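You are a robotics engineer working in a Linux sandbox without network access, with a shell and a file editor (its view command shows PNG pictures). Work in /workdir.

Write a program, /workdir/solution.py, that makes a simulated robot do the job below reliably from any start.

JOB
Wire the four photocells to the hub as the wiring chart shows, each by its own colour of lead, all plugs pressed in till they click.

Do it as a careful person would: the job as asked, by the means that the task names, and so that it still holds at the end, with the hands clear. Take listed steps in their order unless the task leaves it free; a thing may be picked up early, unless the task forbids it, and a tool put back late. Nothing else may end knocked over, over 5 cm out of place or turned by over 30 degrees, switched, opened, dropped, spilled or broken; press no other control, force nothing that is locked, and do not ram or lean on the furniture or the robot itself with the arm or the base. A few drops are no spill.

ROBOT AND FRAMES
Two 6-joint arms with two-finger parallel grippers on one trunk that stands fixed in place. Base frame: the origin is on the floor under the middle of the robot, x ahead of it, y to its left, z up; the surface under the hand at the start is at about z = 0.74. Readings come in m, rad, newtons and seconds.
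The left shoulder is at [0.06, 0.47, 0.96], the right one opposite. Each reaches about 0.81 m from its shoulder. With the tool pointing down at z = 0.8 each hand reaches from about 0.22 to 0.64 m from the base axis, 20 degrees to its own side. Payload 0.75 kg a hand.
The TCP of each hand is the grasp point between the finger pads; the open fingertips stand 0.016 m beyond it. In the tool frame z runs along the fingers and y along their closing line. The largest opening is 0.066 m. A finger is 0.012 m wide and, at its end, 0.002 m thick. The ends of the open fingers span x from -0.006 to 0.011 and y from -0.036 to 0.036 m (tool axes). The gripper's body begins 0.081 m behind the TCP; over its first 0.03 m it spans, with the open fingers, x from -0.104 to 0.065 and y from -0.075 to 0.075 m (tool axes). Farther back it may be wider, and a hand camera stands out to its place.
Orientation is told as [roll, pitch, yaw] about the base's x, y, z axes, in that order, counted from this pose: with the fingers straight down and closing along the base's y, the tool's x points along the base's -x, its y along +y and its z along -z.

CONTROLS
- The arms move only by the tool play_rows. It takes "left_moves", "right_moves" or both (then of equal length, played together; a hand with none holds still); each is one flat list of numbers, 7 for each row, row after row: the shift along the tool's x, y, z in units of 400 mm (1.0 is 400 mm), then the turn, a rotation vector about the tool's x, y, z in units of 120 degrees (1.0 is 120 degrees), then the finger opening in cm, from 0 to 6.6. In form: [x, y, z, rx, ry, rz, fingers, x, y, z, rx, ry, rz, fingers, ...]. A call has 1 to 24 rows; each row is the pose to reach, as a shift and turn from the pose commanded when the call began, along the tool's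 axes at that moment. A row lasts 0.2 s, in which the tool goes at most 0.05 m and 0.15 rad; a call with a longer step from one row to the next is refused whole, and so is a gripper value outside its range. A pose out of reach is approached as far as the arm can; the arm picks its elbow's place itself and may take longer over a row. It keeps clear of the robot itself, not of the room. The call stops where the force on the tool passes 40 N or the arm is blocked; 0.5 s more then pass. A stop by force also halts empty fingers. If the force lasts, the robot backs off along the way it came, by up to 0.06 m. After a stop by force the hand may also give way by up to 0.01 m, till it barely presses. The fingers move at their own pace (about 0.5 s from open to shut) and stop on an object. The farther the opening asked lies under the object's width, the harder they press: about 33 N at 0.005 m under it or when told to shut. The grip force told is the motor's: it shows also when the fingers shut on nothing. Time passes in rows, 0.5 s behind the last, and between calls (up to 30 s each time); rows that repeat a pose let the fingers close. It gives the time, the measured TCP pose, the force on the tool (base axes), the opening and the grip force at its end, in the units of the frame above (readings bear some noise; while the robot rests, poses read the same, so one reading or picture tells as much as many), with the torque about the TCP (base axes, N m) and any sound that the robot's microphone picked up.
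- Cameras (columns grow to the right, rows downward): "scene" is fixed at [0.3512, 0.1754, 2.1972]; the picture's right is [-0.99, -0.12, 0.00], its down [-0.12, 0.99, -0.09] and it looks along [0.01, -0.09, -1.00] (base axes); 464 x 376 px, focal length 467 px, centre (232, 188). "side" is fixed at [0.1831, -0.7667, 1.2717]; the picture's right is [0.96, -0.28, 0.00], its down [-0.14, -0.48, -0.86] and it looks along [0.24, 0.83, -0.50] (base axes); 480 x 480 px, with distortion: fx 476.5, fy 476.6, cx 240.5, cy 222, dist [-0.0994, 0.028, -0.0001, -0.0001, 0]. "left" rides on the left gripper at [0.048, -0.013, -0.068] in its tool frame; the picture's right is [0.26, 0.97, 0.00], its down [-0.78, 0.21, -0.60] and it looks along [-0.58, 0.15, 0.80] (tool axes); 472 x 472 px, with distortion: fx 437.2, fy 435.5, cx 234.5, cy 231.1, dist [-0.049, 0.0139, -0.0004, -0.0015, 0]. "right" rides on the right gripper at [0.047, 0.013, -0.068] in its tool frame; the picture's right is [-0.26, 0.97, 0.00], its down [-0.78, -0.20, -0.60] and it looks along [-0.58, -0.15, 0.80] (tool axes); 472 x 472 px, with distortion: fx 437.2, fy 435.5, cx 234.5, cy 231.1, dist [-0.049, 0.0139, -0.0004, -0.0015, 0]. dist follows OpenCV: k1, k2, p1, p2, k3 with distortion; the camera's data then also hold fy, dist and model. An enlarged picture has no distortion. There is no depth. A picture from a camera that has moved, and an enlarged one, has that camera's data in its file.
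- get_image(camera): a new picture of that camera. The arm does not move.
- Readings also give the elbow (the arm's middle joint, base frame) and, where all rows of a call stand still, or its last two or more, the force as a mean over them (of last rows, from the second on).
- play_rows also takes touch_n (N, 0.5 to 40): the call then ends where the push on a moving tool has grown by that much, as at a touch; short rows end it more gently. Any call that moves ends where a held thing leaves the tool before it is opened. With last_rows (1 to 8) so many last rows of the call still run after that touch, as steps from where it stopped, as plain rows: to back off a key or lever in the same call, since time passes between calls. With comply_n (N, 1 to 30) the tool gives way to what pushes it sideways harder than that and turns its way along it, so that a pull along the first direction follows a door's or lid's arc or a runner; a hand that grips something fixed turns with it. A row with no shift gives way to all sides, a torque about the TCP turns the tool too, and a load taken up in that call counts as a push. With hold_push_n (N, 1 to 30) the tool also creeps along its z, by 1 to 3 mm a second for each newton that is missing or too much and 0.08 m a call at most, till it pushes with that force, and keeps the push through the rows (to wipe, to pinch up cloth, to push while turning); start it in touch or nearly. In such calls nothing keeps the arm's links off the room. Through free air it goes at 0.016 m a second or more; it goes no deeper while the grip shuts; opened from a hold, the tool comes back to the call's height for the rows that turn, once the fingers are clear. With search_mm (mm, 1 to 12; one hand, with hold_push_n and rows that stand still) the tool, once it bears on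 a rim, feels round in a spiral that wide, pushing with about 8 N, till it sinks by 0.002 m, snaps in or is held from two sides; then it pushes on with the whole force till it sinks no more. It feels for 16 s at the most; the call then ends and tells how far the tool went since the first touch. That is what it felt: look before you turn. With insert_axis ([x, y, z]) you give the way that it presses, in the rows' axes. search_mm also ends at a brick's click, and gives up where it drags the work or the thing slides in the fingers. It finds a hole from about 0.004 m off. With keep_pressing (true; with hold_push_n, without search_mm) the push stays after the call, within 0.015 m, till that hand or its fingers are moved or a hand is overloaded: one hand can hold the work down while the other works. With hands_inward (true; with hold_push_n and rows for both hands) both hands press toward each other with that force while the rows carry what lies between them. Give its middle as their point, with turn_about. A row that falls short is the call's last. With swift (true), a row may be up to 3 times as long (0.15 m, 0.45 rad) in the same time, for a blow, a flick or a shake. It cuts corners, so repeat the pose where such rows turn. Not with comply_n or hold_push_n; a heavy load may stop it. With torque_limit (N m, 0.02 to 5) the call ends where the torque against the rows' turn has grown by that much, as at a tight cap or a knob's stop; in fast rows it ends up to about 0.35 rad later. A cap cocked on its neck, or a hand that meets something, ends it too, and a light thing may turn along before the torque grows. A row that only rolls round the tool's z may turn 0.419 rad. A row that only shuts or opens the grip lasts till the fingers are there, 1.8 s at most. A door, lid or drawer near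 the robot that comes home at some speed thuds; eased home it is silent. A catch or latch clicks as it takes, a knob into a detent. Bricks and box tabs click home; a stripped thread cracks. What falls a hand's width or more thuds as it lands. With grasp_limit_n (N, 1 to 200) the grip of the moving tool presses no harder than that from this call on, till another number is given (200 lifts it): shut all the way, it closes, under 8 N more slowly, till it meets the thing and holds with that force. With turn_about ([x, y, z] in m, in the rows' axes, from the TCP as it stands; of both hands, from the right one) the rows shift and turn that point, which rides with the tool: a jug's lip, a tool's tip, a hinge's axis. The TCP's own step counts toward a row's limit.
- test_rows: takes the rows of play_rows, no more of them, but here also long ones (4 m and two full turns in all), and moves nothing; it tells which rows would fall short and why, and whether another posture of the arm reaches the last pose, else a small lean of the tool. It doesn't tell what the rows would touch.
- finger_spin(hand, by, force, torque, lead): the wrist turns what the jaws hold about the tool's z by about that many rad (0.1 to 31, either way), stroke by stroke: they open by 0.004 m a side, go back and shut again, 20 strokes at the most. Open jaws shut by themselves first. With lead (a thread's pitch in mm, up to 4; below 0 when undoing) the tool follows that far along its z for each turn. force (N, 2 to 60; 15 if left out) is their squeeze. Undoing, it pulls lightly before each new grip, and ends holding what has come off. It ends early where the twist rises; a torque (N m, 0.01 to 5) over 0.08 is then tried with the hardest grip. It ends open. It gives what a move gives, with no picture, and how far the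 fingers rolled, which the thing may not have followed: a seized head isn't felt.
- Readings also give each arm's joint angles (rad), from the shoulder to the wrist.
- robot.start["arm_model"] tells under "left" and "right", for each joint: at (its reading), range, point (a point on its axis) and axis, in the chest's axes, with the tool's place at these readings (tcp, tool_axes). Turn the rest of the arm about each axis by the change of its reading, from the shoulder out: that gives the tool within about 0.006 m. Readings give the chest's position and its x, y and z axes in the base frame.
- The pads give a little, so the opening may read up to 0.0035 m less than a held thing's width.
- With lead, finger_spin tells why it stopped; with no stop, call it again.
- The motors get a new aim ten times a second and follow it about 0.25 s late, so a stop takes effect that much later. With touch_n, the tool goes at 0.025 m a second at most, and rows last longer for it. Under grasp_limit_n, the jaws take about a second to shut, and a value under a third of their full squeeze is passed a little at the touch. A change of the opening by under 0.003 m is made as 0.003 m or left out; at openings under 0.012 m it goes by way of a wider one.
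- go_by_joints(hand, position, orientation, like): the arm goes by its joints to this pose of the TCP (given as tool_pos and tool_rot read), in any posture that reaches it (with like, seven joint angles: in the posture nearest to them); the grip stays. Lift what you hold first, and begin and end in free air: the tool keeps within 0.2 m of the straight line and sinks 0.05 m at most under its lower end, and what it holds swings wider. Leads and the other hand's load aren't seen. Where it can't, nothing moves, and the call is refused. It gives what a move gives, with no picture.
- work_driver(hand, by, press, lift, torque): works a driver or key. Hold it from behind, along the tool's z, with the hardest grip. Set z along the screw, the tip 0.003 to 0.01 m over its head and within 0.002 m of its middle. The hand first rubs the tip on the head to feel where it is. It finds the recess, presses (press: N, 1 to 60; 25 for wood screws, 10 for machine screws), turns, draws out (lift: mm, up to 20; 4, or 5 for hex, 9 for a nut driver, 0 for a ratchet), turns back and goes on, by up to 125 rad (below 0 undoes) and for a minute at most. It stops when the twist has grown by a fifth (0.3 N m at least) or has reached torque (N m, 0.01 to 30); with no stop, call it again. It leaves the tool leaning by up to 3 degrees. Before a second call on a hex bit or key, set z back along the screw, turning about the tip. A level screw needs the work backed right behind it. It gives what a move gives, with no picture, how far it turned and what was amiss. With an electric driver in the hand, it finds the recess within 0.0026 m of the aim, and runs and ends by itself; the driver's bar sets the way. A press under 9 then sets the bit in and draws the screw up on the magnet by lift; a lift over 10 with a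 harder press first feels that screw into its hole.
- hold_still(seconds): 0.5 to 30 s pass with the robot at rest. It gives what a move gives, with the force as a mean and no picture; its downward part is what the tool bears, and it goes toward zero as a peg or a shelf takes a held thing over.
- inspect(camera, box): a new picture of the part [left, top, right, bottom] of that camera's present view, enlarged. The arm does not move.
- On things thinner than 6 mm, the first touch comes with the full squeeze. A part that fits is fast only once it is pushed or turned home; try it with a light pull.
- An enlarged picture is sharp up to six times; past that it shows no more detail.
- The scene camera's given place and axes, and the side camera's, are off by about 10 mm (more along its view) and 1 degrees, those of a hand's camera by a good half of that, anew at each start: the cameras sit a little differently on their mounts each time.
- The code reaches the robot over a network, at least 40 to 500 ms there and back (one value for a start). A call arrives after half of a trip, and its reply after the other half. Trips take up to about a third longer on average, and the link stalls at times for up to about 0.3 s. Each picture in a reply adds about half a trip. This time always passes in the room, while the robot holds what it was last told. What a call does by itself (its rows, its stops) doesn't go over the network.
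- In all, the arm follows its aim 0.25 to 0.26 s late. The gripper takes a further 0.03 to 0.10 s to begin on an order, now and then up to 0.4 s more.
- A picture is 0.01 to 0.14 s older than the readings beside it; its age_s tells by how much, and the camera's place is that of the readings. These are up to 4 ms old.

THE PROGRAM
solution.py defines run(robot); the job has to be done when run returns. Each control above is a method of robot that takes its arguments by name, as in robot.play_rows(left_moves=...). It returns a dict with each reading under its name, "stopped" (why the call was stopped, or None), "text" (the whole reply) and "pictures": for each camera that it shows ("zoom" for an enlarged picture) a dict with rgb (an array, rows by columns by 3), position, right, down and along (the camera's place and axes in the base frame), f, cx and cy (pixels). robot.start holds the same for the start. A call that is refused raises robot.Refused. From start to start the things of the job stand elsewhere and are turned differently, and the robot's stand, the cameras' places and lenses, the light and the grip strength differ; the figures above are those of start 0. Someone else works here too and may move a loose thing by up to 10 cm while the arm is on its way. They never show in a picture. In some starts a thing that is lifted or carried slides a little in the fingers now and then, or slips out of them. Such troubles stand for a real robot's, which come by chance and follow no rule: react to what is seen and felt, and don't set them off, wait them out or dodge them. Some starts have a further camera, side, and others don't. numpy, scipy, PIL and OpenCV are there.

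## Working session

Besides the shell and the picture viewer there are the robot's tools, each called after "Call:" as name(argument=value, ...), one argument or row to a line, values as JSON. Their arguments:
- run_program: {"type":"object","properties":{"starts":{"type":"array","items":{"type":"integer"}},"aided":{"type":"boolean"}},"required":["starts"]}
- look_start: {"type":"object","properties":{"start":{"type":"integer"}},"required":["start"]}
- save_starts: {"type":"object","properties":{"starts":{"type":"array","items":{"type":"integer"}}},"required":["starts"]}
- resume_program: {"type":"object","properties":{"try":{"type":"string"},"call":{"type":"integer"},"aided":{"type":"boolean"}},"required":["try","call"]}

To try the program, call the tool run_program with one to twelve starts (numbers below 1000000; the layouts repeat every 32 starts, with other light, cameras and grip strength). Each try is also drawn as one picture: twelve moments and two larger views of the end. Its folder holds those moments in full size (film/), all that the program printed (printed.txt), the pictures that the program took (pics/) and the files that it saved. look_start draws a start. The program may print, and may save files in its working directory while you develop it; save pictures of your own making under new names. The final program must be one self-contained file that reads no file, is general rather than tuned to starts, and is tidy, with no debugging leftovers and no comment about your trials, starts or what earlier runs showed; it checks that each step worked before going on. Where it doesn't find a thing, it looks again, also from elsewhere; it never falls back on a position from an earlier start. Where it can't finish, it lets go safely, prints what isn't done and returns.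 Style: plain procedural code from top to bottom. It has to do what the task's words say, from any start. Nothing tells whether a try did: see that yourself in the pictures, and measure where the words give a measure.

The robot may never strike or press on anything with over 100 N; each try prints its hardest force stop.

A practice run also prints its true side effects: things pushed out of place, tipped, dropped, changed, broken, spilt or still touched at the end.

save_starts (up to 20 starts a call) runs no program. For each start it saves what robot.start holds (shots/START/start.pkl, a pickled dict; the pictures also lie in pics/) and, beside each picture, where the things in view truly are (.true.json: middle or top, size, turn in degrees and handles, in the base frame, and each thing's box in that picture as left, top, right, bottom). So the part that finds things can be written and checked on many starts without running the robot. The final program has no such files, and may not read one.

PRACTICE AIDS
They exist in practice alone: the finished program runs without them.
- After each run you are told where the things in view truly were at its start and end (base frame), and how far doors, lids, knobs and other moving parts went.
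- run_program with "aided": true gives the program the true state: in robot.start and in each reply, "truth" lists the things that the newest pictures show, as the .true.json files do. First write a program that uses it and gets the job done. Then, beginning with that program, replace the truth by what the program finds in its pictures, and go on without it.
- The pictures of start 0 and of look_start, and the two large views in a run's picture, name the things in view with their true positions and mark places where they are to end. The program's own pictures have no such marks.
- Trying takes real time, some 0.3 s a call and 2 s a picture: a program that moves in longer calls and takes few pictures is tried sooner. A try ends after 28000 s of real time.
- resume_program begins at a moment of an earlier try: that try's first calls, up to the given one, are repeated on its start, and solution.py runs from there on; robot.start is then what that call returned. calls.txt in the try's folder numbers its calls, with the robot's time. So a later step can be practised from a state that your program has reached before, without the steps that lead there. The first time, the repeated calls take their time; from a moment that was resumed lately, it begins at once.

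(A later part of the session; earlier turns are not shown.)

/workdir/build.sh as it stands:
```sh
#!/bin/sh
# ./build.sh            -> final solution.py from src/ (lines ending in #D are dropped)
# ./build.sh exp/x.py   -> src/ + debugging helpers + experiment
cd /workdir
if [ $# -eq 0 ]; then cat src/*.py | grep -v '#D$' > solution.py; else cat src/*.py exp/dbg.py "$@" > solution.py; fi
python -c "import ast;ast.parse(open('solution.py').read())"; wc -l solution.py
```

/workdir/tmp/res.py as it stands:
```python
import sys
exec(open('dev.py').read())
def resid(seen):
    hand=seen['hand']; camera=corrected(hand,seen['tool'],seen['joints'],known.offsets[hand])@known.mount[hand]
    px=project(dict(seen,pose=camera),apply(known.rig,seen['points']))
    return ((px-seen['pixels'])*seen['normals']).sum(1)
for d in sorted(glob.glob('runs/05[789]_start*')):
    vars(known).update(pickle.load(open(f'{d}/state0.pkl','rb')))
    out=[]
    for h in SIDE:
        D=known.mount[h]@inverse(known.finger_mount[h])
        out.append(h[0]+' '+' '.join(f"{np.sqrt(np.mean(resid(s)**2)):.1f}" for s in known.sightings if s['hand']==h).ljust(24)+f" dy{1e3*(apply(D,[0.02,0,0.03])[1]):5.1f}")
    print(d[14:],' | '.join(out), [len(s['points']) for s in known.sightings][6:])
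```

Call:
run_program(
  starts=[186,190,26,30,39,189,29,170,184,177,62,176],
  aided=true,
)

```text
start 186: the program ran to its end; ended at 65 s after 50 calls; force stops 0; side effects: none; picture: runs/060_start186/film.png
truly, at the start (base frame, m): yellow lead middle [0.52, -0.316, 0.743]; yellow plug middle [0.392, -0.316, 0.746], turned -79.0 degrees; yellow plug middle [0.402, -0.363, 0.746], turned -79.0 degrees; green lead middle [0.528, 0.308, 0.743]; green plug middle [0.42, 0.376, 0.746], turned -111.0 degrees; green plug middle [0.402, 0.331, 0.746], turned -111.0 degrees; blue lead middle [0.49, 0.468, 0.743]; blue plug middle [0.384, 0.539, 0.746], turned -113.0 degrees; blue plug middle [0.365, 0.495, 0.746], turned -113.0 degrees; red lead middle [0.455, -0.13, 0.743]; red plug middle [0.332, -0.171, 0.746], turned -57.0 degrees; red plug middle [0.359, -0.211, 0.746], turned -57.0 degrees
truly, at the end (base frame, m): yellow lead middle [0.52, -0.316, 0.743]; yellow plug middle [0.392, -0.316, 0.746], turned -79.0 degrees; yellow plug middle [0.402, -0.363, 0.746], turned -79.0 degrees; green lead middle [0.528, 0.308, 0.743]; green plug middle [0.42, 0.376, 0.746], turned -111.0 degrees; green plug middle [0.402, 0.331, 0.746], turned -111.0 degrees; blue lead middle [0.49, 0.468, 0.743]; blue plug middle [0.384, 0.539, 0.746], turned -113.0 degrees; blue plug middle [0.365, 0.495, 0.746], turned -113.0 degrees; red lead middle [0.455, -0.13, 0.743]; red plug middle [0.332, -0.171, 0.746], turned -57.0 degrees; red plug middle [0.359, -0.211, 0.746], turned -57.0 degrees; short belt module middle [0.325, -0.72, 0.747], turned -91.0 degrees; long belt module middle [0.235, -0.735, 0.747], turned -88.0 degrees; long belt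 module middle [0.415, -0.735, 0.747], turned -91.0 degrees; short belt module middle [0.235, -0.835, 0.747], turned -88.0 degrees

start 190: the program ran to its end; ended at 67 s after 50 calls; force stops 0; side effects: none; picture: runs/060_start190/film.png
truly, at the start (base frame, m): yellow lead middle [0.393, -0.207, 0.745]; yellow plug middle [0.275, -0.257, 0.746], turned -57.0 degrees; yellow plug middle [0.303, -0.297, 0.746], turned -58.0 degrees; green lead middle [0.539, 0.35, 0.743]; green plug middle [0.412, 0.33, 0.746], turned -70.0 degrees; green plug middle [0.428, 0.285, 0.746], turned -70.0 degrees; blue lead middle [0.408, 0.496, 0.743]; blue plug middle [0.28, 0.494, 0.746], turned -78.0 degrees; blue plug middle [0.29, 0.447, 0.746], turned -78.0 degrees; red lead middle [0.405, -0.207, 0.745]; red plug middle [0.312, -0.109, 0.746], turned -129.0 degrees; red plug middle [0.291, -0.165, 0.747], turned -129.0 degrees; wiring chart middle [0.719, 0.123, 0.873], turned -93.0 degrees
truly, at the end (base frame, m): yellow lead middle [0.393, -0.207, 0.745]; yellow plug middle [0.275, -0.257, 0.746], turned -57.0 degrees; yellow plug middle [0.303, -0.297, 0.746], turned -58.0 degrees; green lead middle [0.539, 0.35, 0.743]; green plug middle [0.412, 0.33, 0.746], turned -70.0 degrees; green plug middle [0.428, 0.285, 0.746], turned -70.0 degrees; blue lead middle [0.408, 0.496, 0.743]; blue plug middle [0.28, 0.494, 0.746], turned -78.0 degrees; blue plug middle [0.29, 0.447, 0.746], turned -78.0 degrees; red lead middle [0.405, -0.207, 0.745]; red plug middle [0.312, -0.109, 0.746], turned -129.0 degrees; red plug middle [0.291, -0.165, 0.747], turned -129.0 degrees; short belt module middle [0.325, -0.72, 0.747], turned -91.0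 degrees; long belt module middle [0.235, -0.735, 0.747], turned -88.0 degrees; long belt module middle [0.415, -0.735, 0.747], turned -91.0 degrees; short belt module middle [0.235, -0.835, 0.747], turned -88.0 degrees

start 26: the program ran to its end; ended at 67 s after 50 calls; force stops 0; side effects: none; picture: runs/060_start26/film.png
truly, at the start (base frame, m): yellow lead middle [0.52, -0.316, 0.743]; yellow plug middle [0.392, -0.316, 0.746], turned -79.0 degrees; yellow plug middle [0.402, -0.363, 0.746], turned -79.0 degrees; green lead middle [0.528, 0.308, 0.743]; green plug middle [0.42, 0.376, 0.746], turned -111.0 degrees; green plug middle [0.402, 0.331, 0.746], turned -111.0 degrees; blue lead middle [0.49, 0.468, 0.743]; blue plug middle [0.384, 0.539, 0.746], turned -113.0 degrees; blue plug middle [0.365, 0.495, 0.746], turned -113.0 degrees; red lead middle [0.455, -0.13, 0.743]; red plug middle [0.332, -0.171, 0.746], turned -57.0 degrees; red plug middle [0.359, -0.211, 0.746], turned -57.0 degrees; wiring chart middle [0.729, 0.031, 0.873], turned -89.0 degrees
truly, at the end (base frame, m): yellow lead middle [0.52, -0.316, 0.743]; yellow plug middle [0.392, -0.316, 0.746], turned -79.0 degrees; yellow plug middle [0.402, -0.363, 0.746], turned -79.0 degrees; green lead middle [0.528, 0.308, 0.743]; green plug middle [0.42, 0.376, 0.746], turned -111.0 degrees; green plug middle [0.402, 0.331, 0.746], turned -111.0 degrees; blue lead middle [0.49, 0.468, 0.743]; blue plug middle [0.384, 0.539, 0.746], turned -113.0 degrees; blue plug middle [0.365, 0.495, 0.746], turned -113.0 degrees; red lead middle [0.455, -0.13, 0.743]; red plug middle [0.332, -0.171, 0.746], turned -57.0 degrees; red plug middle [0.359, -0.211,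 0.746], turned -57.0 degrees; short belt module middle [0.325, -0.72, 0.747], turned -91.0 degrees; long belt module middle [0.235, -0.735, 0.747], turned -88.0 degrees; long belt module middle [0.415, -0.735, 0.747], turned -91.0 degrees; short belt module middle [0.235, -0.835, 0.747], turned -88.0 degrees

start 30: the program ran to its end; ended at 70 s after 50 calls; force stops 0; side effects: none; picture: runs/060_start30/film.png
truly, at the start (base frame, m): yellow lead middle [0.393, -0.207, 0.745]; yellow plug middle [0.275, -0.257, 0.746], turned -57.0 degrees; yellow plug middle [0.303, -0.297, 0.746], turned -58.0 degrees; green lead middle [0.539, 0.35, 0.743]; green plug middle [0.412, 0.33, 0.746], turned -70.0 degrees; green plug middle [0.428, 0.285, 0.746], turned -70.0 degrees; blue lead middle [0.408, 0.496, 0.743]; blue plug middle [0.28, 0.494, 0.746], turned -78.0 degrees; blue plug middle [0.29, 0.447, 0.746], turned -78.0 degrees; red lead middle [0.405, -0.207, 0.745]; red plug middle [0.312, -0.109, 0.746], turned -129.0 degrees; red plug middle [0.291, -0.165, 0.747], turned -129.0 degrees; wiring chart middle [0.719, 0.123, 0.873], turned -93.0 degrees
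truly, at the end (base frame, m): yellow lead middle [0.393, -0.207, 0.745]; yellow plug middle [0.275, -0.257, 0.746], turned -57.0 degrees; yellow plug middle [0.303, -0.297, 0.746], turned -58.0 degrees; green lead middle [0.539, 0.35, 0.743]; green plug middle [0.412, 0.33, 0.746], turned -70.0 degrees; green plug middle [0.428, 0.285, 0.746], turned -70.0 degrees; blue lead middle [0.408, 0.496, 0.743]; blue plug middle [0.28, 0.494, 0.746], turned -78.0 degrees; blue plug middle [0.29, 0.447, 0.746], turned -78.0 degrees; red lead middle [0.405, -0.207, 0.745]; red plug middle [0.312, -0.109, 0.746], turned -129.0 degrees; red plug middle [0.291, -0.165, 0.747], turned -129.0 degrees; short belt module middle [0.325, -0.72, 0.747], turned -91.0 degrees; long belt module middle [0.235, -0.735, 0.747], turned -88.0 degrees; long belt module middle [0.415, -0.735, 0.747], turned -91.0 degrees; short belt module middle [0.235, -0.835, 0.747], turned -88.0 degrees

start 39: the program ran to its end; ended at 77 s after 50 calls; force stops 0; side effects: none; picture: runs/060_start39/film.png
truly, at the start (base frame, m): yellow lead middle [0.395, -0.539, 0.743]; yellow plug middle [0.302, -0.451, 0.746], turned -122.0 degrees; yellow plug middle [0.276, -0.492, 0.746], turned -122.0 degrees; green lead middle [0.396, 0.105, 0.745]; green plug middle [0.286, 0.074, 0.746], turned -81.0 degrees; green plug middle [0.294, 0.026, 0.746], turned -81.0 degrees; blue lead middle [0.478, 0.223, 0.743]; blue plug middle [0.368, 0.289, 0.746], turned -110.0 degrees; blue plug middle [0.352, 0.244, 0.746], turned -110.0 degrees; red lead middle [0.436, -0.264, 0.743]; red plug middle [0.307, -0.291, 0.746], turned -53.0 degrees; red plug middle [0.336, -0.329, 0.746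], turned -53.0 degrees; wiring chart middle [0.712, -0.163, 0.873], turned -91.0 degrees
truly, at the end (base frame, m): yellow lead middle [0.395, -0.539, 0.743]; yellow plug middle [0.302, -0.451, 0.746], turned -122.0 degrees; yellow plug middle [0.276, -0.492, 0.746], turned -122.0 degrees; green lead middle [0.396, 0.105, 0.745]; green plug middle [0.286, 0.074, 0.746], turned -81.0 degrees; green plug middle [0.294, 0.026, 0.746], turned -81.0 degrees; blue lead middle [0.478, 0.223, 0.743]; blue plug middle [0.368, 0.289, 0.746], turned -110.0 degrees; blue plug middle [0.352, 0.244, 0.746], turned -110.0 degrees; red lead middle [0.436, -0.264, 0.743]; red plug middle [0.307, -0.291, 0.746], turned -53.0 degrees; red plug middle [0.336, -0.329, 0.746], turned -53.0 degrees; short belt module middle [0.325, -0.87, 0.747], turned -91.0 degrees; long belt module middle [0.235, -0.885, 0.747], turned -88.0 degrees; long belt module middle [0.415, -0.885, 0.747], turned -91.0 degrees

start 189: the program ran to its end; ended at 65 s after 51 calls; force stops 0; side effects: none; picture: runs/060_start189/film.png
truly, at the start (base frame, m): yellow lead middle [0.356, -0.301, 0.743]; yellow plug middle [0.235, -0.258, 0.746], turned -99.0 degrees; yellow plug middle [0.228, -0.306, 0.746], turned -99.0 degrees; green lead middle [0.505, 0.463, 0.743]; green plug middle [0.378, 0.444, 0.746], turned -71.0 degrees; green plug middle [0.394, 0.398, 0.746], turned -71.0 degrees; blue lead middle [0.325, 0.605, 0.743]; blue plug middle [0.209, 0.549, 0.746], turned -54.0 degrees; blue plug middle [0.238, 0.511, 0.746], turned -54.0 degrees; red lead middle [0.462, -0.13, 0.743]; red plug middle [0.335, -0.126, 0.746], turned -81.0 degrees; red plug middle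 [0.342, -0.173, 0.746], turned -81.0 degrees; wiring chart middle [0.637, 0.173, 0.873], turned -85.0 degrees
truly, at the end (base frame, m): yellow lead middle [0.356, -0.301, 0.743]; yellow plug middle [0.235, -0.258, 0.746], turned -99.0 degrees; yellow plug middle [0.228, -0.306, 0.746], turned -99.0 degrees; green lead middle [0.505, 0.463, 0.743]; green plug middle [0.378, 0.444, 0.746], turned -71.0 degrees; green plug middle [0.394, 0.398, 0.746], turned -71.0 degrees; blue lead middle [0.325, 0.605, 0.743]; blue plug middle [0.209, 0.549, 0.746], turned -54.0 degrees; blue plug middle [0.238, 0.511, 0.746], turned -54.0 degrees; red lead middle [0.462, -0.13, 0.743]; red plug middle [0.335, -0.126, 0.746], turned -81.0 degrees; red plug middle [0.342, -0.173, 0.746], turned -81.0 degrees; short belt module middle [0.275, -0.67, 0.747], turned -91.0 degrees; long belt module middle [0.365, -0.685, 0.747], turned -91.0 degrees; long belt module middle [0.275, -0.785, 0.747], turned -93.0 degrees; short belt module middle [0.365, -0.785, 0.747], turned -93.0 degrees

start 29: the program ran to its end; ended at 69 s after 51 calls; force stops 0; side effects: none; picture: runs/060_start29/film.png
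truly, at the start (base frame, m): yellow lead middle [0.356, -0.301, 0.743]; yellow plug middle [0.235, -0.258, 0.746], turned -99.0 degrees; yellow plug middle [0.228, -0.306, 0.746], turned -99.0 degrees; green lead middle [0.505, 0.462, 0.743]; green plug middle [0.378, 0.444, 0.746], turned -71.0 degrees; green plug middle [0.394, 0.398, 0.746], turned -71.0 degrees; blue lead middle [0.325, 0.605, 0.743]; blue plug middle [0.21, 0.549, 0.746], turned -54.0 degrees; blue plug middle [0.238, 0.511, 0.746], turned -54.0 degrees; red lead middle [0.462, -0.131, 0.743]; red plug middle [0.335, -0.126, 0.746], turned -81.0 degrees; red plug middle [0.342, -0.173, 0.746], turned -81.0 degrees; wiring chart middle [0.637, 0.173, 0.873], turned -85.0 degrees
truly, at the end (base frame, m): yellow lead middle [0.356, -0.301, 0.743]; yellow plug middle [0.235, -0.258, 0.746], turned -99.0 degrees; yellow plug middle [0.228, -0.306, 0.746], turned -99.0 degrees; green lead middle [0.505, 0.462, 0.743]; green plug middle [0.378, 0.444, 0.746], turned -71.0 degrees; green plug middle [0.394, 0.398, 0.746], turned -71.0 degrees; blue lead middle [0.325, 0.605, 0.743]; blue plug middle [0.21, 0.549, 0.746], turned -54.0 degrees; blue plug middle [0.238, 0.511, 0.746], turned -54.0 degrees; red lead middle [0.462, -0.131, 0.743]; red plug middle [0.335, -0.126, 0.746], turned -81.0 degrees; red plug middle [0.342, -0.173, 0.746], turned -81.0 degrees; short belt module middle [0.275, -0.67, 0.747], turned -91.0 degrees; long belt module middle [0.365, -0.685, 0.747], turned -91.0 degrees; long belt module middle [0.275, -0.785, 0.747], turned -93.0 degrees; short belt module middle [0.365, -0.785, 0.747], turned -93.0 degrees

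start 170: the program ran to its end; ended at 65 s after 50 calls; force stops 0; side effects: none; picture: runs/060_start170/film.png
truly, at the start (base frame, m): yellow lead middle [0.556, -0.361, 0.744]; yellow plug middle [0.436, -0.369, 0.746], turned -69.0 degrees; yellow plug middle [0.435, -0.418, 0.746], turned -74.0 degrees; green lead middle [0.515, 0.229, 0.743]; green plug middle [0.387, 0.221, 0.746], turned -76.0 degrees; green plug middle [0.399, 0.174, 0.746], turned -76.0 degrees; blue lead middle [0.52, 0.341, 0.743]; blue plug middle [0.393, 0.353, 0.746], turned -85.0 degrees; blue plug middle [0.397, 0.305, 0.746], turned -85.0 degrees; red lead middle [0.531, -0.303, 0.744]; red plug middle [0.41, -0.254, 0.746], turned -106.0 degrees; red plug middle [0.406, -0.304, 0.746], turned -101.0 degrees
truly, at the end (base frame, m): yellow lead middle [0.556, -0.361, 0.744]; yellow plug middle [0.436, -0.369, 0.746], turned -69.0 degrees; yellow plug middle [0.435, -0.418, 0.746], turned -74.0 degrees; green lead middle [0.515, 0.229, 0.743]; green plug middle [0.387, 0.221, 0.746], turned -76.0 degrees; green plug middle [0.399, 0.174, 0.746], turned -76.0 degrees; blue lead middle [0.52, 0.341, 0.743]; blue plug middle [0.393, 0.353, 0.746], turned -85.0 degrees; blue plug middle [0.397, 0.305, 0.746], turned -85.0 degrees; red lead middle [0.531, -0.303, 0.744]; red plug middle [0.41, -0.254, 0.746], turned -106.0 degrees; red plug middle [0.406, -0.304, 0.746], turned -101.0 degrees; short belt module middle [0.375, -0.87, 0.747], turned -91.0 degrees

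start 184: the program ran to its end; ended at 65 s after 50 calls; force stops 0; side effects: none; picture: runs/060_start184/film.png
truly, at the start (base frame, m): yellow lead middle [0.598, -0.238, 0.743]; yellow plug middle [0.47, -0.241, 0.746], turned -78.0 degrees; yellow plug middle [0.48, -0.288, 0.746], turned -78.0 degrees; green lead middle [0.51, 0.34, 0.743]; green plug middle [0.382, 0.328, 0.746], turned -74.0 degrees; green plug middle [0.396, 0.282, 0.746], turned -74.0 degrees; blue lead middle [0.546, 0.514, 0.743]; blue plug middle [0.428, 0.464, 0.746], turned -56.0 degrees; blue plug middle [0.455, 0.424, 0.746], turned -56.0 degrees; red lead middle [0.453, -0.188, 0.743]; red plug middle [0.354, -0.123, 0.746], turned -127.0 degrees; red plug middle [0.325, -0.161, 0.746], turned -127.0 degrees; wiring chart middle [0.75, 0.205, 0.873], turned -82.0 degrees
truly, at the end (base frame, m): yellow lead middle [0.598, -0.238, 0.743]; yellow plug middle [0.47, -0.241, 0.746], turned -78.0 degrees; yellow plug middle [0.48, -0.288, 0.746], turned -78.0 degrees; green lead middle [0.51, 0.34, 0.743]; green plug middle [0.382, 0.328, 0.746], turned -74.0 degrees; green plug middle [0.396, 0.282, 0.746], turned -74.0 degrees; blue lead middle [0.546, 0.514, 0.743]; blue plug middle [0.428, 0.464, 0.746], turned -56.0 degrees; blue plug middle [0.455, 0.424, 0.746], turned -56.0 degrees; red lead middle [0.453, -0.188, 0.743]; red plug middle [0.354, -0.123, 0.746], turned -127.0 degrees; red plug middle [0.325, -0.161, 0.746], turned -127.0 degrees; long belt module middle [0.285, -0.735, 0.747], turned -88.0 degrees; short belt module middle [0.375, -0.72, 0.747], turned -91.0 degrees; long belt module middle [0.465, -0.735, 0.747], turned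 -91.0 degrees; long belt module middle [0.375, -0.835, 0.747], turned -93.0 degrees

start 177: the program ran to its end; ended at 70 s after 51 calls; force stops 0; side effects: none; picture: runs/060_start177/film.png
truly, at the start (base frame, m): yellow lead middle [0.426, -0.234, 0.743]; yellow plug middle [0.3, -0.256, 0.746], turned -69.0 degrees; yellow plug middle [0.317, -0.301, 0.746], turned -69.0 degrees; green lead middle [0.538, 0.487, 0.743]; green plug middle [0.423, 0.43, 0.746], turned -53.0 degrees; green plug middle [0.452, 0.392, 0.746], turned -53.0 degrees; blue lead middle [0.404, 0.568, 0.743]; blue plug middle [0.286, 0.519, 0.746], turned -57.0 degrees; blue plug middle [0.312, 0.479, 0.746], turned -57.0 degrees; red lead middle [0.409, -0.113, 0.743]; red plug middle [0.282, -0.108, 0.746], turned -82.0 degrees; red plug middle [0.289, -0.156, 0.746], turned -82.0 degrees; wiring chart middle [0.677, 0.266, 0.873], turned -80.0 degrees
truly, at the end (base frame, m): yellow lead middle [0.426, -0.234, 0.743]; yellow plug middle [0.3, -0.256, 0.746], turned -69.0 degrees; yellow plug middle [0.317, -0.301, 0.746], turned -69.0 degrees; green lead middle [0.538, 0.487, 0.743]; green plug middle [0.423, 0.43, 0.746], turned -53.0 degrees; green plug middle [0.452, 0.392, 0.746], turned -53.0 degrees; blue lead middle [0.404, 0.568, 0.743]; blue plug middle [0.286, 0.519, 0.746], turned -57.0 degrees; blue plug middle [0.312, 0.479, 0.746], turned -57.0 degrees; red lead middle [0.409, -0.113, 0.743]; red plug middle [0.282, -0.108, 0.746], turned -82.0 degrees; red plug middle [0.289, -0.156, 0.746], turned -82.0 degrees; long belt module middle [0.235, -0.685, 0.747], turned -88.0 degrees; short belt module middle [0.325, -0.67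, 0.747], turned -91.0 degrees; long belt module middle [0.415, -0.685, 0.747], turned -91.0 degrees; long belt module middle [0.325, -0.785, 0.747], turned -93.0 degrees

start 62: the program ran to its end; ended at 65 s after 50 calls; force stops 0; side effects: none; picture: runs/060_start62/film.png
truly, at the start (base frame, m): yellow lead middle [0.393, -0.207, 0.745]; yellow plug middle [0.275, -0.257, 0.746], turned -57.0 degrees; yellow plug middle [0.303, -0.297, 0.746], turned -58.0 degrees; green lead middle [0.539, 0.35, 0.743]; green plug middle [0.412, 0.33, 0.746], turned -70.0 degrees; green plug middle [0.428, 0.285, 0.746], turned -70.0 degrees; blue lead middle [0.408, 0.496, 0.743]; blue plug middle [0.28, 0.494, 0.746], turned -78.0 degrees; blue plug middle [0.29, 0.447, 0.746], turned -78.0 degrees; red lead middle [0.405, -0.207, 0.745]; red plug middle [0.312, -0.109, 0.746], turned -129.0 degrees; red plug middle [0.291, -0.165, 0.747], turned -129.0 degrees
truly, at the end (base frame, m): yellow lead middle [0.393, -0.207, 0.745]; yellow plug middle [0.275, -0.257, 0.746], turned -57.0 degrees; yellow plug middle [0.303, -0.297, 0.746], turned -58.0 degrees; green lead middle [0.539, 0.35, 0.743]; green plug middle [0.412, 0.33, 0.746], turned -70.0 degrees; green plug middle [0.428, 0.285, 0.746], turned -70.0 degrees; blue lead middle [0.408, 0.496, 0.743]; blue plug middle [0.28, 0.494, 0.746], turned -78.0 degrees; blue plug middle [0.29, 0.447, 0.746], turned -78.0 degrees; red lead middle [0.405, -0.207, 0.745]; red plug middle [0.312, -0.109, 0.746], turned -129.0 degrees; red plug middle [0.291, -0.165, 0.747], turned -129.0 degrees; short belt module middle [0.325, -0.72, 0.747], turned -91.0 degrees; long belt module middle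 [0.235, -0.735, 0.747], turned -88.0 degrees; long belt module middle [0.415, -0.735, 0.747], turned -91.0 degrees; long belt module middle [0.325, -0.835, 0.747], turned -93.0 degrees

start 176: the program ran to its end; ended at 79 s after 50 calls; force stops 0; side effects: none; picture: runs/060_start176/film.png
truly, at the start (base frame, m): yellow lead middle [0.424, -0.257, 0.743]; yellow plug middle [0.296, -0.244, 0.746], turned -82.0 degrees; yellow plug middle [0.303, -0.291, 0.746], turned -82.0 degrees; green lead middle [0.59, 0.295, 0.743]; green plug middle [0.473, 0.346, 0.746], turned -103.0 degrees; green plug middle [0.462, 0.3, 0.746], turned -103.0 degrees; blue lead middle [0.59, 0.433, 0.743]; blue plug middle [0.469, 0.474, 0.746], turned -98.0 degrees; blue plug middle [0.463, 0.427, 0.746], turned -98.0 degrees; red lead middle [0.585, -0.179, 0.743]; red plug middle [0.465, -0.167, 0.746], turned -94.0 degrees; red plug middle [0.461, -0.214, 0.746], turned -94.0 degrees
truly, at the end (base frame, m): yellow lead middle [0.424, -0.257, 0.743]; yellow plug middle [0.296, -0.244, 0.746], turned -82.0 degrees; yellow plug middle [0.303, -0.291, 0.746], turned -82.0 degrees; green lead middle [0.59, 0.295, 0.743]; green plug middle [0.473, 0.346, 0.746], turned -103.0 degrees; green plug middle [0.462, 0.3, 0.746], turned -103.0 degrees; blue lead middle [0.59, 0.433, 0.743]; blue plug middle [0.469, 0.474, 0.746], turned -98.0 degrees; blue plug middle [0.463, 0.427, 0.746], turned -98.0 degrees; red lead middle [0.585, -0.179, 0.743]; red plug middle [0.465, -0.167, 0.746], turned -94.0 degrees; red plug middle [0.461, -0.214, 0.746], turned -94.0 degrees; long belt module middle [0.285, -0.735, 0.747], turned -88.0 degrees; short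 belt module middle [0.375, -0.72, 0.747], turned -91.0 degrees; long belt module middle [0.465, -0.735, 0.747], turned -91.0 degrees
```

```bash
cd /workdir && export PYTHONPATH=$PYTHONPATH:. && ./build.sh && cp -r src tmp/src_v4c && sed "s#runs/05\[789\]_start#runs/060_start#; s#, \[len.*#, known.rig[:2,3])#" tmp/res.py > tmp/res2.py && python tmp/res2.py
```

```text
2057 solution.py
170 l 0.6 0.6 0.5 0.4 0.3 0.6  dy -0.1 | r 0.7 0.7 0.7 0.6 0.5 0.7  dy  0.1 [ 0.4501 -0.0668]
176 l 0.6 0.6 0.4 0.5 0.4 0.6  dy -0.2 | r 0.6 0.6 0.5 0.5 0.6 0.6  dy  0.5 [0.4504 0.0831]
177 l 0.6 0.6 0.6 0.6 0.6 0.7  dy  0.0 | r 0.5 0.6 0.6 0.6 0.6 0.9  dy  0.0 [0.3942 0.1351]
184 l 0.6 0.6 0.4 0.6 0.6 0.6  dy -0.4 | r 0.6 0.6 0.6 0.5 0.5 0.6  dy  0.1 [0.4525 0.0815]
186 l 0.6 0.7 0.5 0.6 0.6 0.7  dy -0.2 | r 0.6 0.6 0.6 0.7 0.5 0.7  dy  0.0 [0.4099 0.0837]
189 l 0.6 0.6 0.5 0.7 0.6 0.6  dy -0.1 | r 0.6 0.6 0.7 0.6 0.7 1.7  dy  0.3 [0.3475 0.1286]
190 l 0.5 0.7 0.6 0.5 0.4 0.5  dy  0.0 | r 0.7 0.6 0.6 0.6 0.5 0.6  dy  0.2 [0.401  0.0856]
26 l 0.6 0.6 0.5 0.5 0.5 0.6  dy -0.2 | r 0.6 0.6 0.7 0.6 0.4 0.6  dy  0.2 [0.4102 0.0842]
29 l 0.6 0.6 0.5 0.7 0.5 0.6  dy -0.7 | r 0.6 0.6 0.8 0.7 0.5 0.6  dy  0.1 [0.3479 0.1282]
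30 l 0.7 0.8 0.6 0.6 0.6 0.7  dy -0.2 | r 0.6 0.6 0.6 0.5 0.3 0.6  dy  0.1 [0.4    0.0863]
39 l 0.7 0.6 0.5 0.4 0.4 0.7  dy  0.1 | r 0.6 0.6 0.7 0.6 0.4 0.6  dy  0.3 [ 0.3968 -0.0673]
62 l 0.7 0.7 0.5 0.5 0.4 0.6  dy  0.4 | r 0.6 0.6 0.6 0.5 0.4 0.6  dy  0.6 [0.4    0.0866]
```

```bash
cd /workdir && ./build.sh && python lint.py; wc -l solution.py; md5sum solution.py; ls runs | tail -5
```

```text
2057 solution.py
shadows frame_along x
shadows frame_along z
shadows aim z
shadows aim y
shadows on_level z
shadows rig_outline k
shadows rig_outline y
shadows rig_outline x
shadows rig_outline z
shadows calibrate x
shadows chart_outline k
shadows plug_outline z
shadows close_outline z
shadows read_chart y
shadows hand_points x
shadows rise z
shadows table_views y
shadows find_lead x
shadows find_lead y
shadows draw_off z
shadows place_to_lay z
shadows fitness k
{'rig_guess': 2, 'lens': 2}
2057 solution.py
d34295dcd1b0ce76ecd25c2cd7db7b59  solution.py
060_start26
060_start29
060_start30
060_start39
060_start62
```

```bash
cd /workdir && sed -n 1,420p solution.py
```

```text
"""Wire the four photocells to the hub as the wiring chart shows."""

from collections import Counter
from contextlib import suppress
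from types import SimpleNamespace

import cv2
import numpy as np
from scipy import ndimage
from scipy.optimize import least_squares
from scipy.spatial import KDTree
from scipy.spatial.transform import Rotation

UP = np.array([0.0, 0.0, 1.0])
FINGERS_DOWN = np.diag([-1.0, 1.0, -1.0])
TABLE_Z = 0.74
SIDE = {"left": 1, "right": -1}
COLOURS = ("red", "green", "blue", "yellow")

# What is known of the robot and the bench; filled in as the job goes on.
known = SimpleNamespace()


class Trouble(Exception):
    """A step did not work."""


# ---------------------------------------------------------------- geometry

def unit(v):
    v = np.asarray(v, float)
    return v / (np.linalg.norm(v, axis=-1, keepdims=True) + 1e-12)


def turn(vector):
    return Rotation.from_rotvec(vector).as_matrix()


def turn_of(R):
    return Rotation.from_matrix(R).as_rotvec()


def pose(R=np.eye(3), p=(0, 0, 0)):
    T = np.eye(4)
    T[:3, :3], T[:3, 3] = R, p
    return T


def inverse(T):
    return pose(T[:3, :3].T, -T[:3, :3].T @ T[:3, 3])


def apply(T, points):
    return np.asarray(points, float) @ T[:3, :3].T + T[:3, 3]


def shifted(T, by):
    return pose(T[:3, :3], T[:3, 3] + by)


def nudged(T, step):
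    """T after a shift (step[:3]) and a turn (step[3:]) in its own axes."""
    return T @ pose(turn(step[3:]), step[:3])


def frame_along(z, p=(0, 0, 0)):
    """Some frame at p with the given z axis."""
    z = unit(z)
    x = unit(np.cross(np.eye(3)[np.argmin(np.abs(z))], z))
    return pose(np.column_stack([x, np.cross(z, x), z]), p)


def swing(a, b):
    """The smallest rotation that takes direction a to direction b."""
    axis = np.cross(unit(a), unit(b))
    return turn(unit(axis) * np.arctan2(np.linalg.norm(axis), unit(a) @ unit(b)))


def angle_between(a, b):
    return np.arccos(np.clip(unit(a) @ unit(b), -1, 1))


def aim(heading, dip):
    """Tool axes: fingers toward heading, dipping below level, camera underneath."""
    z = np.array([np.cos(heading) * np.cos(dip), np.sin(heading) * np.cos(dip), -np.sin(dip)])
    y = np.array([-np.sin(heading), np.cos(heading), 0])
    return np.column_stack([np.cross(y, z), y, z])


def grid(*axes):
    return np.stack(np.meshgrid(*axes, indexing="ij"), -1).reshape(-1, len(axes))


# ---------------------------------------------------------------- the arms

UPPER_ARM, FOREARM, HAND, ELBOW_BEND = 0.30585, 0.30, 0.1997, 0.19595
JOINTS_LOW = np.array([-3.0, -1.75, 0.45, -2.85, 0.3, -2.85])
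JOINTS_HIGH = np.array([3.0, 1.17, 3.0, 2.85, 2.1, 2.85])
DEAD_BAND = np.radians([0.25, 0.52, 0.38, 0.1, 0.05, 0.15])
STIFFNESS = np.array([44, 225, 200, 42, 40, 7.0])  # N m for each rad that a joint is held off its aim


def about_z(a):
    c, s = np.cos(a), np.sin(a)
    return np.array([[c, -s, 0], [s, c, 0], [0, 0, 1]])


def about_y(a):
    c, s = np.cos(a), np.sin(a)
    return np.array([[c, 0, s], [0, 1, 0], [-s, 0, c]])


def other(hand):
    return "right" if hand == "left" else "left"


def shoulder(hand):
    return np.array([0.06, 0.47 * SIDE[hand], 0.96])


def tool_at(hand, q):
    s = -SIDE[hand]
    upper = about_z(s * q[0]) @ about_y(q[1] + ELBOW_BEND)
    fore = about_z(s * q[0]) @ about_y(q[1] + q[2])
    R = fore @ about_z(s * q[3]) @ about_y(q[4]) @ about_z(s * q[5])
    return pose(R, shoulder(hand) + UPPER_ARM * upper[:, 2] + FOREARM * fore[:, 2] + HAND * R[:, 2])


def joints_for(hand, T):
    """Joint angles for a tool pose, elbow up; the arm is stretched where the pose is too far."""
    s, wrist = -SIDE[hand], T[:3, 3] - HAND * T[:3, 2] - shoulder(hand)
    heading = np.arctan2(wrist[1], wrist[0])
    bend = np.arccos(np.clip((wrist @ wrist - UPPER_ARM ** 2 - FOREARM ** 2) / (2 * UPPER_ARM * FOREARM), -1, 1))
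    lean = (np.arctan2(np.hypot(*wrist[:2]), wrist[2])
            - np.arctan2(FOREARM * np.sin(bend), UPPER_ARM + FOREARM * np.cos(bend)))
    M = (about_z(heading) @ about_y(lean + bend)).T @ T[:3, :3]
    return np.array([s * heading, lean - ELBOW_BEND, bend + ELBOW_BEND, s * np.arctan2(M[1, 2], M[0, 2]),
                     np.arccos(np.clip(M[2, 2], -1, 1)), s * np.arctan2(M[2, 1], -M[2, 0])])


def read_tool(hand):
    R = Rotation.from_euler("xyz", known.last[hand + "_tool_rot"]).as_matrix() @ FINGERS_DOWN
    return pose(R, known.last[hand + "_tool_pos"])


def read_joints(hand):
    return np.delete(np.array(known.last[hand + "_joint angles"], float), 2)


def corrected(hand, T, q, offsets):
    """The true pose of a tool that reads T at joint readings q."""
    return tool_at(hand, q + offsets) @ inverse(tool_at(hand, q)) @ T


def tool(hand):
    return corrected(hand, read_tool(hand), read_joints(hand), known.offsets[hand])


def width(hand):
    return known.last[hand + "_width"]


def keep(reply):
    known.last = reply
    known.sounds.update(sound for sound in ("snap", "pop") if sound in str(reply.get("heard")))
    return reply


def rest(seconds=0.5):
    keep(known.robot.hold_still(seconds=seconds))


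def play(steps, **options):
    """Play poses that are given, for each hand, in its present tool frame."""
    moves = {hand + "_moves": [float(v) for D in rows for v in (
        *D[:3, 3] / 0.4, *turn_of(D[:3, :3]) / np.radians(120), 100 * known.opening[hand])]
        for hand, rows in steps.items()}
    try:
        stopped = keep(known.robot.play_rows(**moves, **options))["stopped"]
    except known.robot.Refused as refusal:
        stopped = str(refusal)
    if stopped:
        raise Trouble(stopped)


def past_friction(hand, line):
    """Joint angles to ask for along a line: a joint that turns back must first cross its dead band."""
    start, wound, asked = known.wound[hand], known.wound[hand], [line[0]]
    for q, change in zip(line[1:], np.diff(line, axis=0)):
        wound = np.clip(wound + 4 * change, -DEAD_BAND, DEAD_BAND)
        asked.append(q + wound - start)
    known.wound[hand] = wound
    return asked


def longest_step(path):
    """The longest step of a path in metres, with turns counted by a lever of 0.3 m."""
    return max(max(np.linalg.norm(B[:3, 3] - A[:3, 3]), np.linalg.norm(turn_of(A[:3, :3].T @ B[:3, :3])) * 0.3)
               for A, B in zip(path, path[1:]))


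def slopes_of(hand, q, point=(0, 0, 0)):
    """How a point of the tool moves with each joint (3 by 6)."""
    at = apply(tool_at(hand, q), point)
    return np.column_stack([(apply(tool_at(hand, q + 1e-5 * e), point) - at) / 1e-5 for e in np.eye(6)])


def per_newton(hand, q, point):
    """How far each joint is to be asked past its place for a point of the tool to push down with one newton."""
    return -slopes_of(hand, q, point)[2] / STIFFNESS


def joint_line(hand, first, last, shares):
    """Joint angles at shares of the way from first to last, with the TCP going straight."""
    ends = [tool_at(hand, q)[:3, 3] for q in (first, last)]
    line = first + np.outer(shares, last - first)
    for q, goal in zip(line, ends[0] + np.outer(shares, ends[1] - ends[0])):
        for _ in range(4):
            slopes, miss = slopes_of(hand, q)[:, :3], goal - tool_at(hand, q)[:3, 3]
            q[:3] += np.linalg.solve(slopes.T @ slopes + 0.003 * np.eye(3), slopes.T @ miss)
    return line


def glide(goals, step=0.036, ramp=1, **options):
    """Take one hand or both straight to true poses, speeding up and slowing down over ramp rows."""
    ends = {hand: (joints_for(hand, read_tool(hand)), joints_for(hand, T) - known.offsets[hand])
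            for hand, T in goals.items()}
    count = ramp
    while True:
        shares = np.r_[0, np.cumsum(np.convolve(np.ones(count) / count, np.ones(ramp) / ramp))]
        lines = {hand: joint_line(hand, *ends[hand], shares) for hand in ends}
        longest = max(longest_step([tool_at(hand, q) for q in line]) for hand, line in lines.items())
        if longest <= step:
            break
        count = int(count * longest / step) + 1
        if count > 300:
            raise Trouble("no way for the arm")
    paths = {hand: [tool_at(hand, q) for q in past_friction(hand, line)] for hand, line in lines.items()}
    for first in range(0, len(shares) - 1, 24):
        play({hand: [inverse(path[first]) @ T for T in path[first + 1:first + 25]] for hand, path in paths.items()},
             **options)


def move(hand, T, step=0.036):
    glide({hand: T}, step)


def carry(hand, T):
    """Move a hand from which a lead hangs; ramps as long as one swing of it leave it hanging still."""
    glide({hand: T}, ramp=6)


def move_by(hand, shift, step):
    move(hand, shifted(tool(hand), shift), step)


def feel_toward(goals):
    """Move one hand or both toward poses, but stop as soon as something holds them back. Tells if they got there."""
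    try:
        glide(goals, 0.02, touch_n=20)  # the joints' friction alone can read as 15 N
    except Trouble:
        return False
    return True


def settle(hand, T, within=0.0012, tries=4):
    """Correct the hand's place till it lies at T; the joints' friction holds it off."""
    for _ in range(tries):
        if np.linalg.norm(T[:3, 3] - tool(hand)[:3, 3]) < within:
            break
        move(hand, T, 0.025)
    if np.linalg.norm(T[:3, 3] - tool(hand)[:3, 3]) > 0.008:
        raise Trouble(f"the {hand} hand does not get to its place")


def strain(hand, T):
    """How far a pose lies outside the joints' easy range (below 0: inside), in rad."""
    q = joints_for(hand, T)
    return np.max([JOINTS_LOW - q, q - JOINTS_HIGH])


def set_fingers(hand, opening):
    known.opening[hand] = opening
    play({hand: [pose()]})


def bear_on(hand, point, forces, done):
    """Push a point of the tool straight down (below 0: pull it up) with one force after the other till done(force).

    The joints are springs, so each is asked past its place by its share of the load; a plain move
    of the tool would push sideways as well. Where the tool still drifts aside, it is steered back.
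    The wrist rocks a little, which keeps a pin from jamming.
    """
    start = asked = joints_for(hand, read_tool(hand))
    slopes, first = slopes_of(hand, start, point), apply(read_tool(hand), point)
    load, steering = per_newton(hand, start, point), np.zeros(6)
    rocking = np.outer([1, 1, -1, -1, 1, 1, -1, -1, 0], [0, 0, 0, 0, 0, 0.03])

    def ask(line):
        play({hand: [inverse(tool_at(hand, asked)) @ tool_at(hand, q) for q in line]})
        return line[-1]

    for force in forces:
        drift = (apply(read_tool(hand), point) - first) * [1, 1, 0]
        steering[:3] -= np.linalg.pinv(slopes[:, :3]) @ unit(drift) * np.clip(np.linalg.norm(drift) - 0.0012, 0, 0.002)
        loaded = start + force * load + steering
        asked = ask([*np.linspace(asked, loaded, 3)[1:], *(loaded + rocking)])
        if done(force):
            break
    ask(np.linspace(asked, joints_for(hand, read_tool(hand)), 6)[1:])
    known.wound[hand] = np.zeros(6)


# ---------------------------------------------------------------- pictures

def as_view(picture, balance=1.0):
    """A picture as a white-balanced pinhole view."""
    rgb, f = picture["rgb"], picture["f"]
    centre = np.array([picture["cx"], picture["cy"]]) - 0.5
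    if picture.get("dist") is not None:
        lens = np.array([[f, 0, centre[0]], [0, picture.get("fy", f), centre[1]], [0, 0, 1]])
        ideal = np.array([[f, 0, centre[0]], [0, f, centre[1]], [0, 0, 1]])
        maps = cv2.initUndistortRectifyMap(lens, np.array(picture["dist"], float), None, ideal,
                                           rgb.shape[1::-1], cv2.CV_32FC1)
        rgb = cv2.remap(rgb, *maps, cv2.INTER_CUBIC, borderMode=cv2.BORDER_REPLICATE)
    axes = np.column_stack([picture["right"], picture["down"], picture["along"]])
    return {"rgb": (rgb * balance).astype(np.float32), "f": f, "centre": centre,
            "pose": pose(turn(turn_of(axes)), picture["position"])}


def grey_balance(rgb):
    """Channel gains that make the dull, mid-bright parts of a picture grey."""
    pixels = rgb.reshape(-1, 3)[::7] + 1.0
    top = pixels.max(1)
    dull = pixels[(top > 60) & (top < 245) & (pixels.min(1) > 0.62 * top)]
    if len(dull) < 100:
        return np.ones(3)
    return 1 / np.median(dull / dull.mean(1, keepdims=True), axis=0)


def project(view, points):
    local = apply(inverse(view["pose"]), points)
    return view["centre"] + view["f"] * local[..., :2] / np.maximum(local[..., 2:], 1e-3)


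def rays(view, pixels):
    flat = (np.asarray(pixels, float) - view["centre"]) / view["f"]
    return unit(np.concatenate([flat, np.ones_like(flat[..., :1])], -1)) @ view["pose"][:3, :3].T


def on_level(view, pixels, z):
    eye, d = view["pose"][:3, 3], rays(view, pixels)
    return eye + d * (z - eye[2]) / np.minimum(d[..., 2:], -1e-3)


def in_view(view, pixels, margin=2):
    size = np.array(view["rgb"].shape[1::-1])
    inside = np.all((pixels >= margin) & (pixels <= size - 1 - margin), axis=-1)
    return inside & ~nearest(view["hidden"], pixels) if "hidden" in view else inside


def nearest(image, pixels):
    at = np.clip(pixels + 0.5, 0, np.array(image.shape[1::-1]) - 1).astype(int)
    return image[at[..., 1], at[..., 0]]


def sample(image, pixels):
    """Bilinear values of a one-channel image at pixels (..., 2)."""
    return ndimage.map_coordinates(image, [pixels[..., 1], pixels[..., 0]], order=1, mode="nearest")


def channel(view, name):
    """How light, dark or strongly of one colour each pixel is."""
    if name not in view:
        r, g, b = cv2.split(cv2.GaussianBlur(view["rgb"], (0, 0), 0.8))
        view.update(zip("rgb", 16 * np.sqrt(np.maximum([r, g, b], 0) + 4)))
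        view["light"] = (r + g + b) / 3
        view["dark"] = -view["light"]
        view["top"] = np.maximum(r, np.maximum(g, b))
        view["red"] = r - g - np.abs(g - b)
        view["green"] = g - np.maximum(r, b)
        view["blue"] = np.minimum(b - r, 2.5 * (b - g))
        view["yellow"] = np.minimum(r, g) - b - 0.5 * np.abs(r - g)
        for colour in COLOURS:
            view[colour + " tint"] = 200 * view[colour] / (view["top"] + 25)
    return view[name]


def colour_mask(view, colour):
    return channel(view, colour) > 0.24 * (channel(view, "top") + 25)


# An outline is (points, tangents, channels): points on edges of a model, where
# the named channel is higher on the side to which tangent x line of sight points
# ("any" takes any change across the edge).

def segment(a, b, count, name):
    t = (np.arange(count)[:, None] + 0.5) / count
    a, b = np.asarray(a, float), np.asarray(b, float)
    return a + t * (b - a), np.tile(unit(b - a), (count, 1)), np.full(count, name, "U12")


def arc(centre, radius, angles, name, sense=1):
    ring = np.column_stack([np.cos(angles), np.sin(angles), 0 * angles])
    return centre + radius * ring, sense * np.cross(UP, ring), np.full(len(angles), name, "U12")


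def joined(parts):
    return tuple(np.concatenate(column) for column in zip(*parts))


def edge_pixels(view, T, points, tangents):
    """Pixels of outline points and the normals that point to the higher side."""
    pixels = project(view, apply(T, points))
    along = unit(project(view, apply(T, points + 1e-4 * tangents)) - pixels)
    return pixels, np.column_stack([along[:, 1], -along[:, 0]])


def find_edges(view, pixels, normals, names, reach):
    """Offset along each normal to the best rising edge within reach, and its strength."""
```

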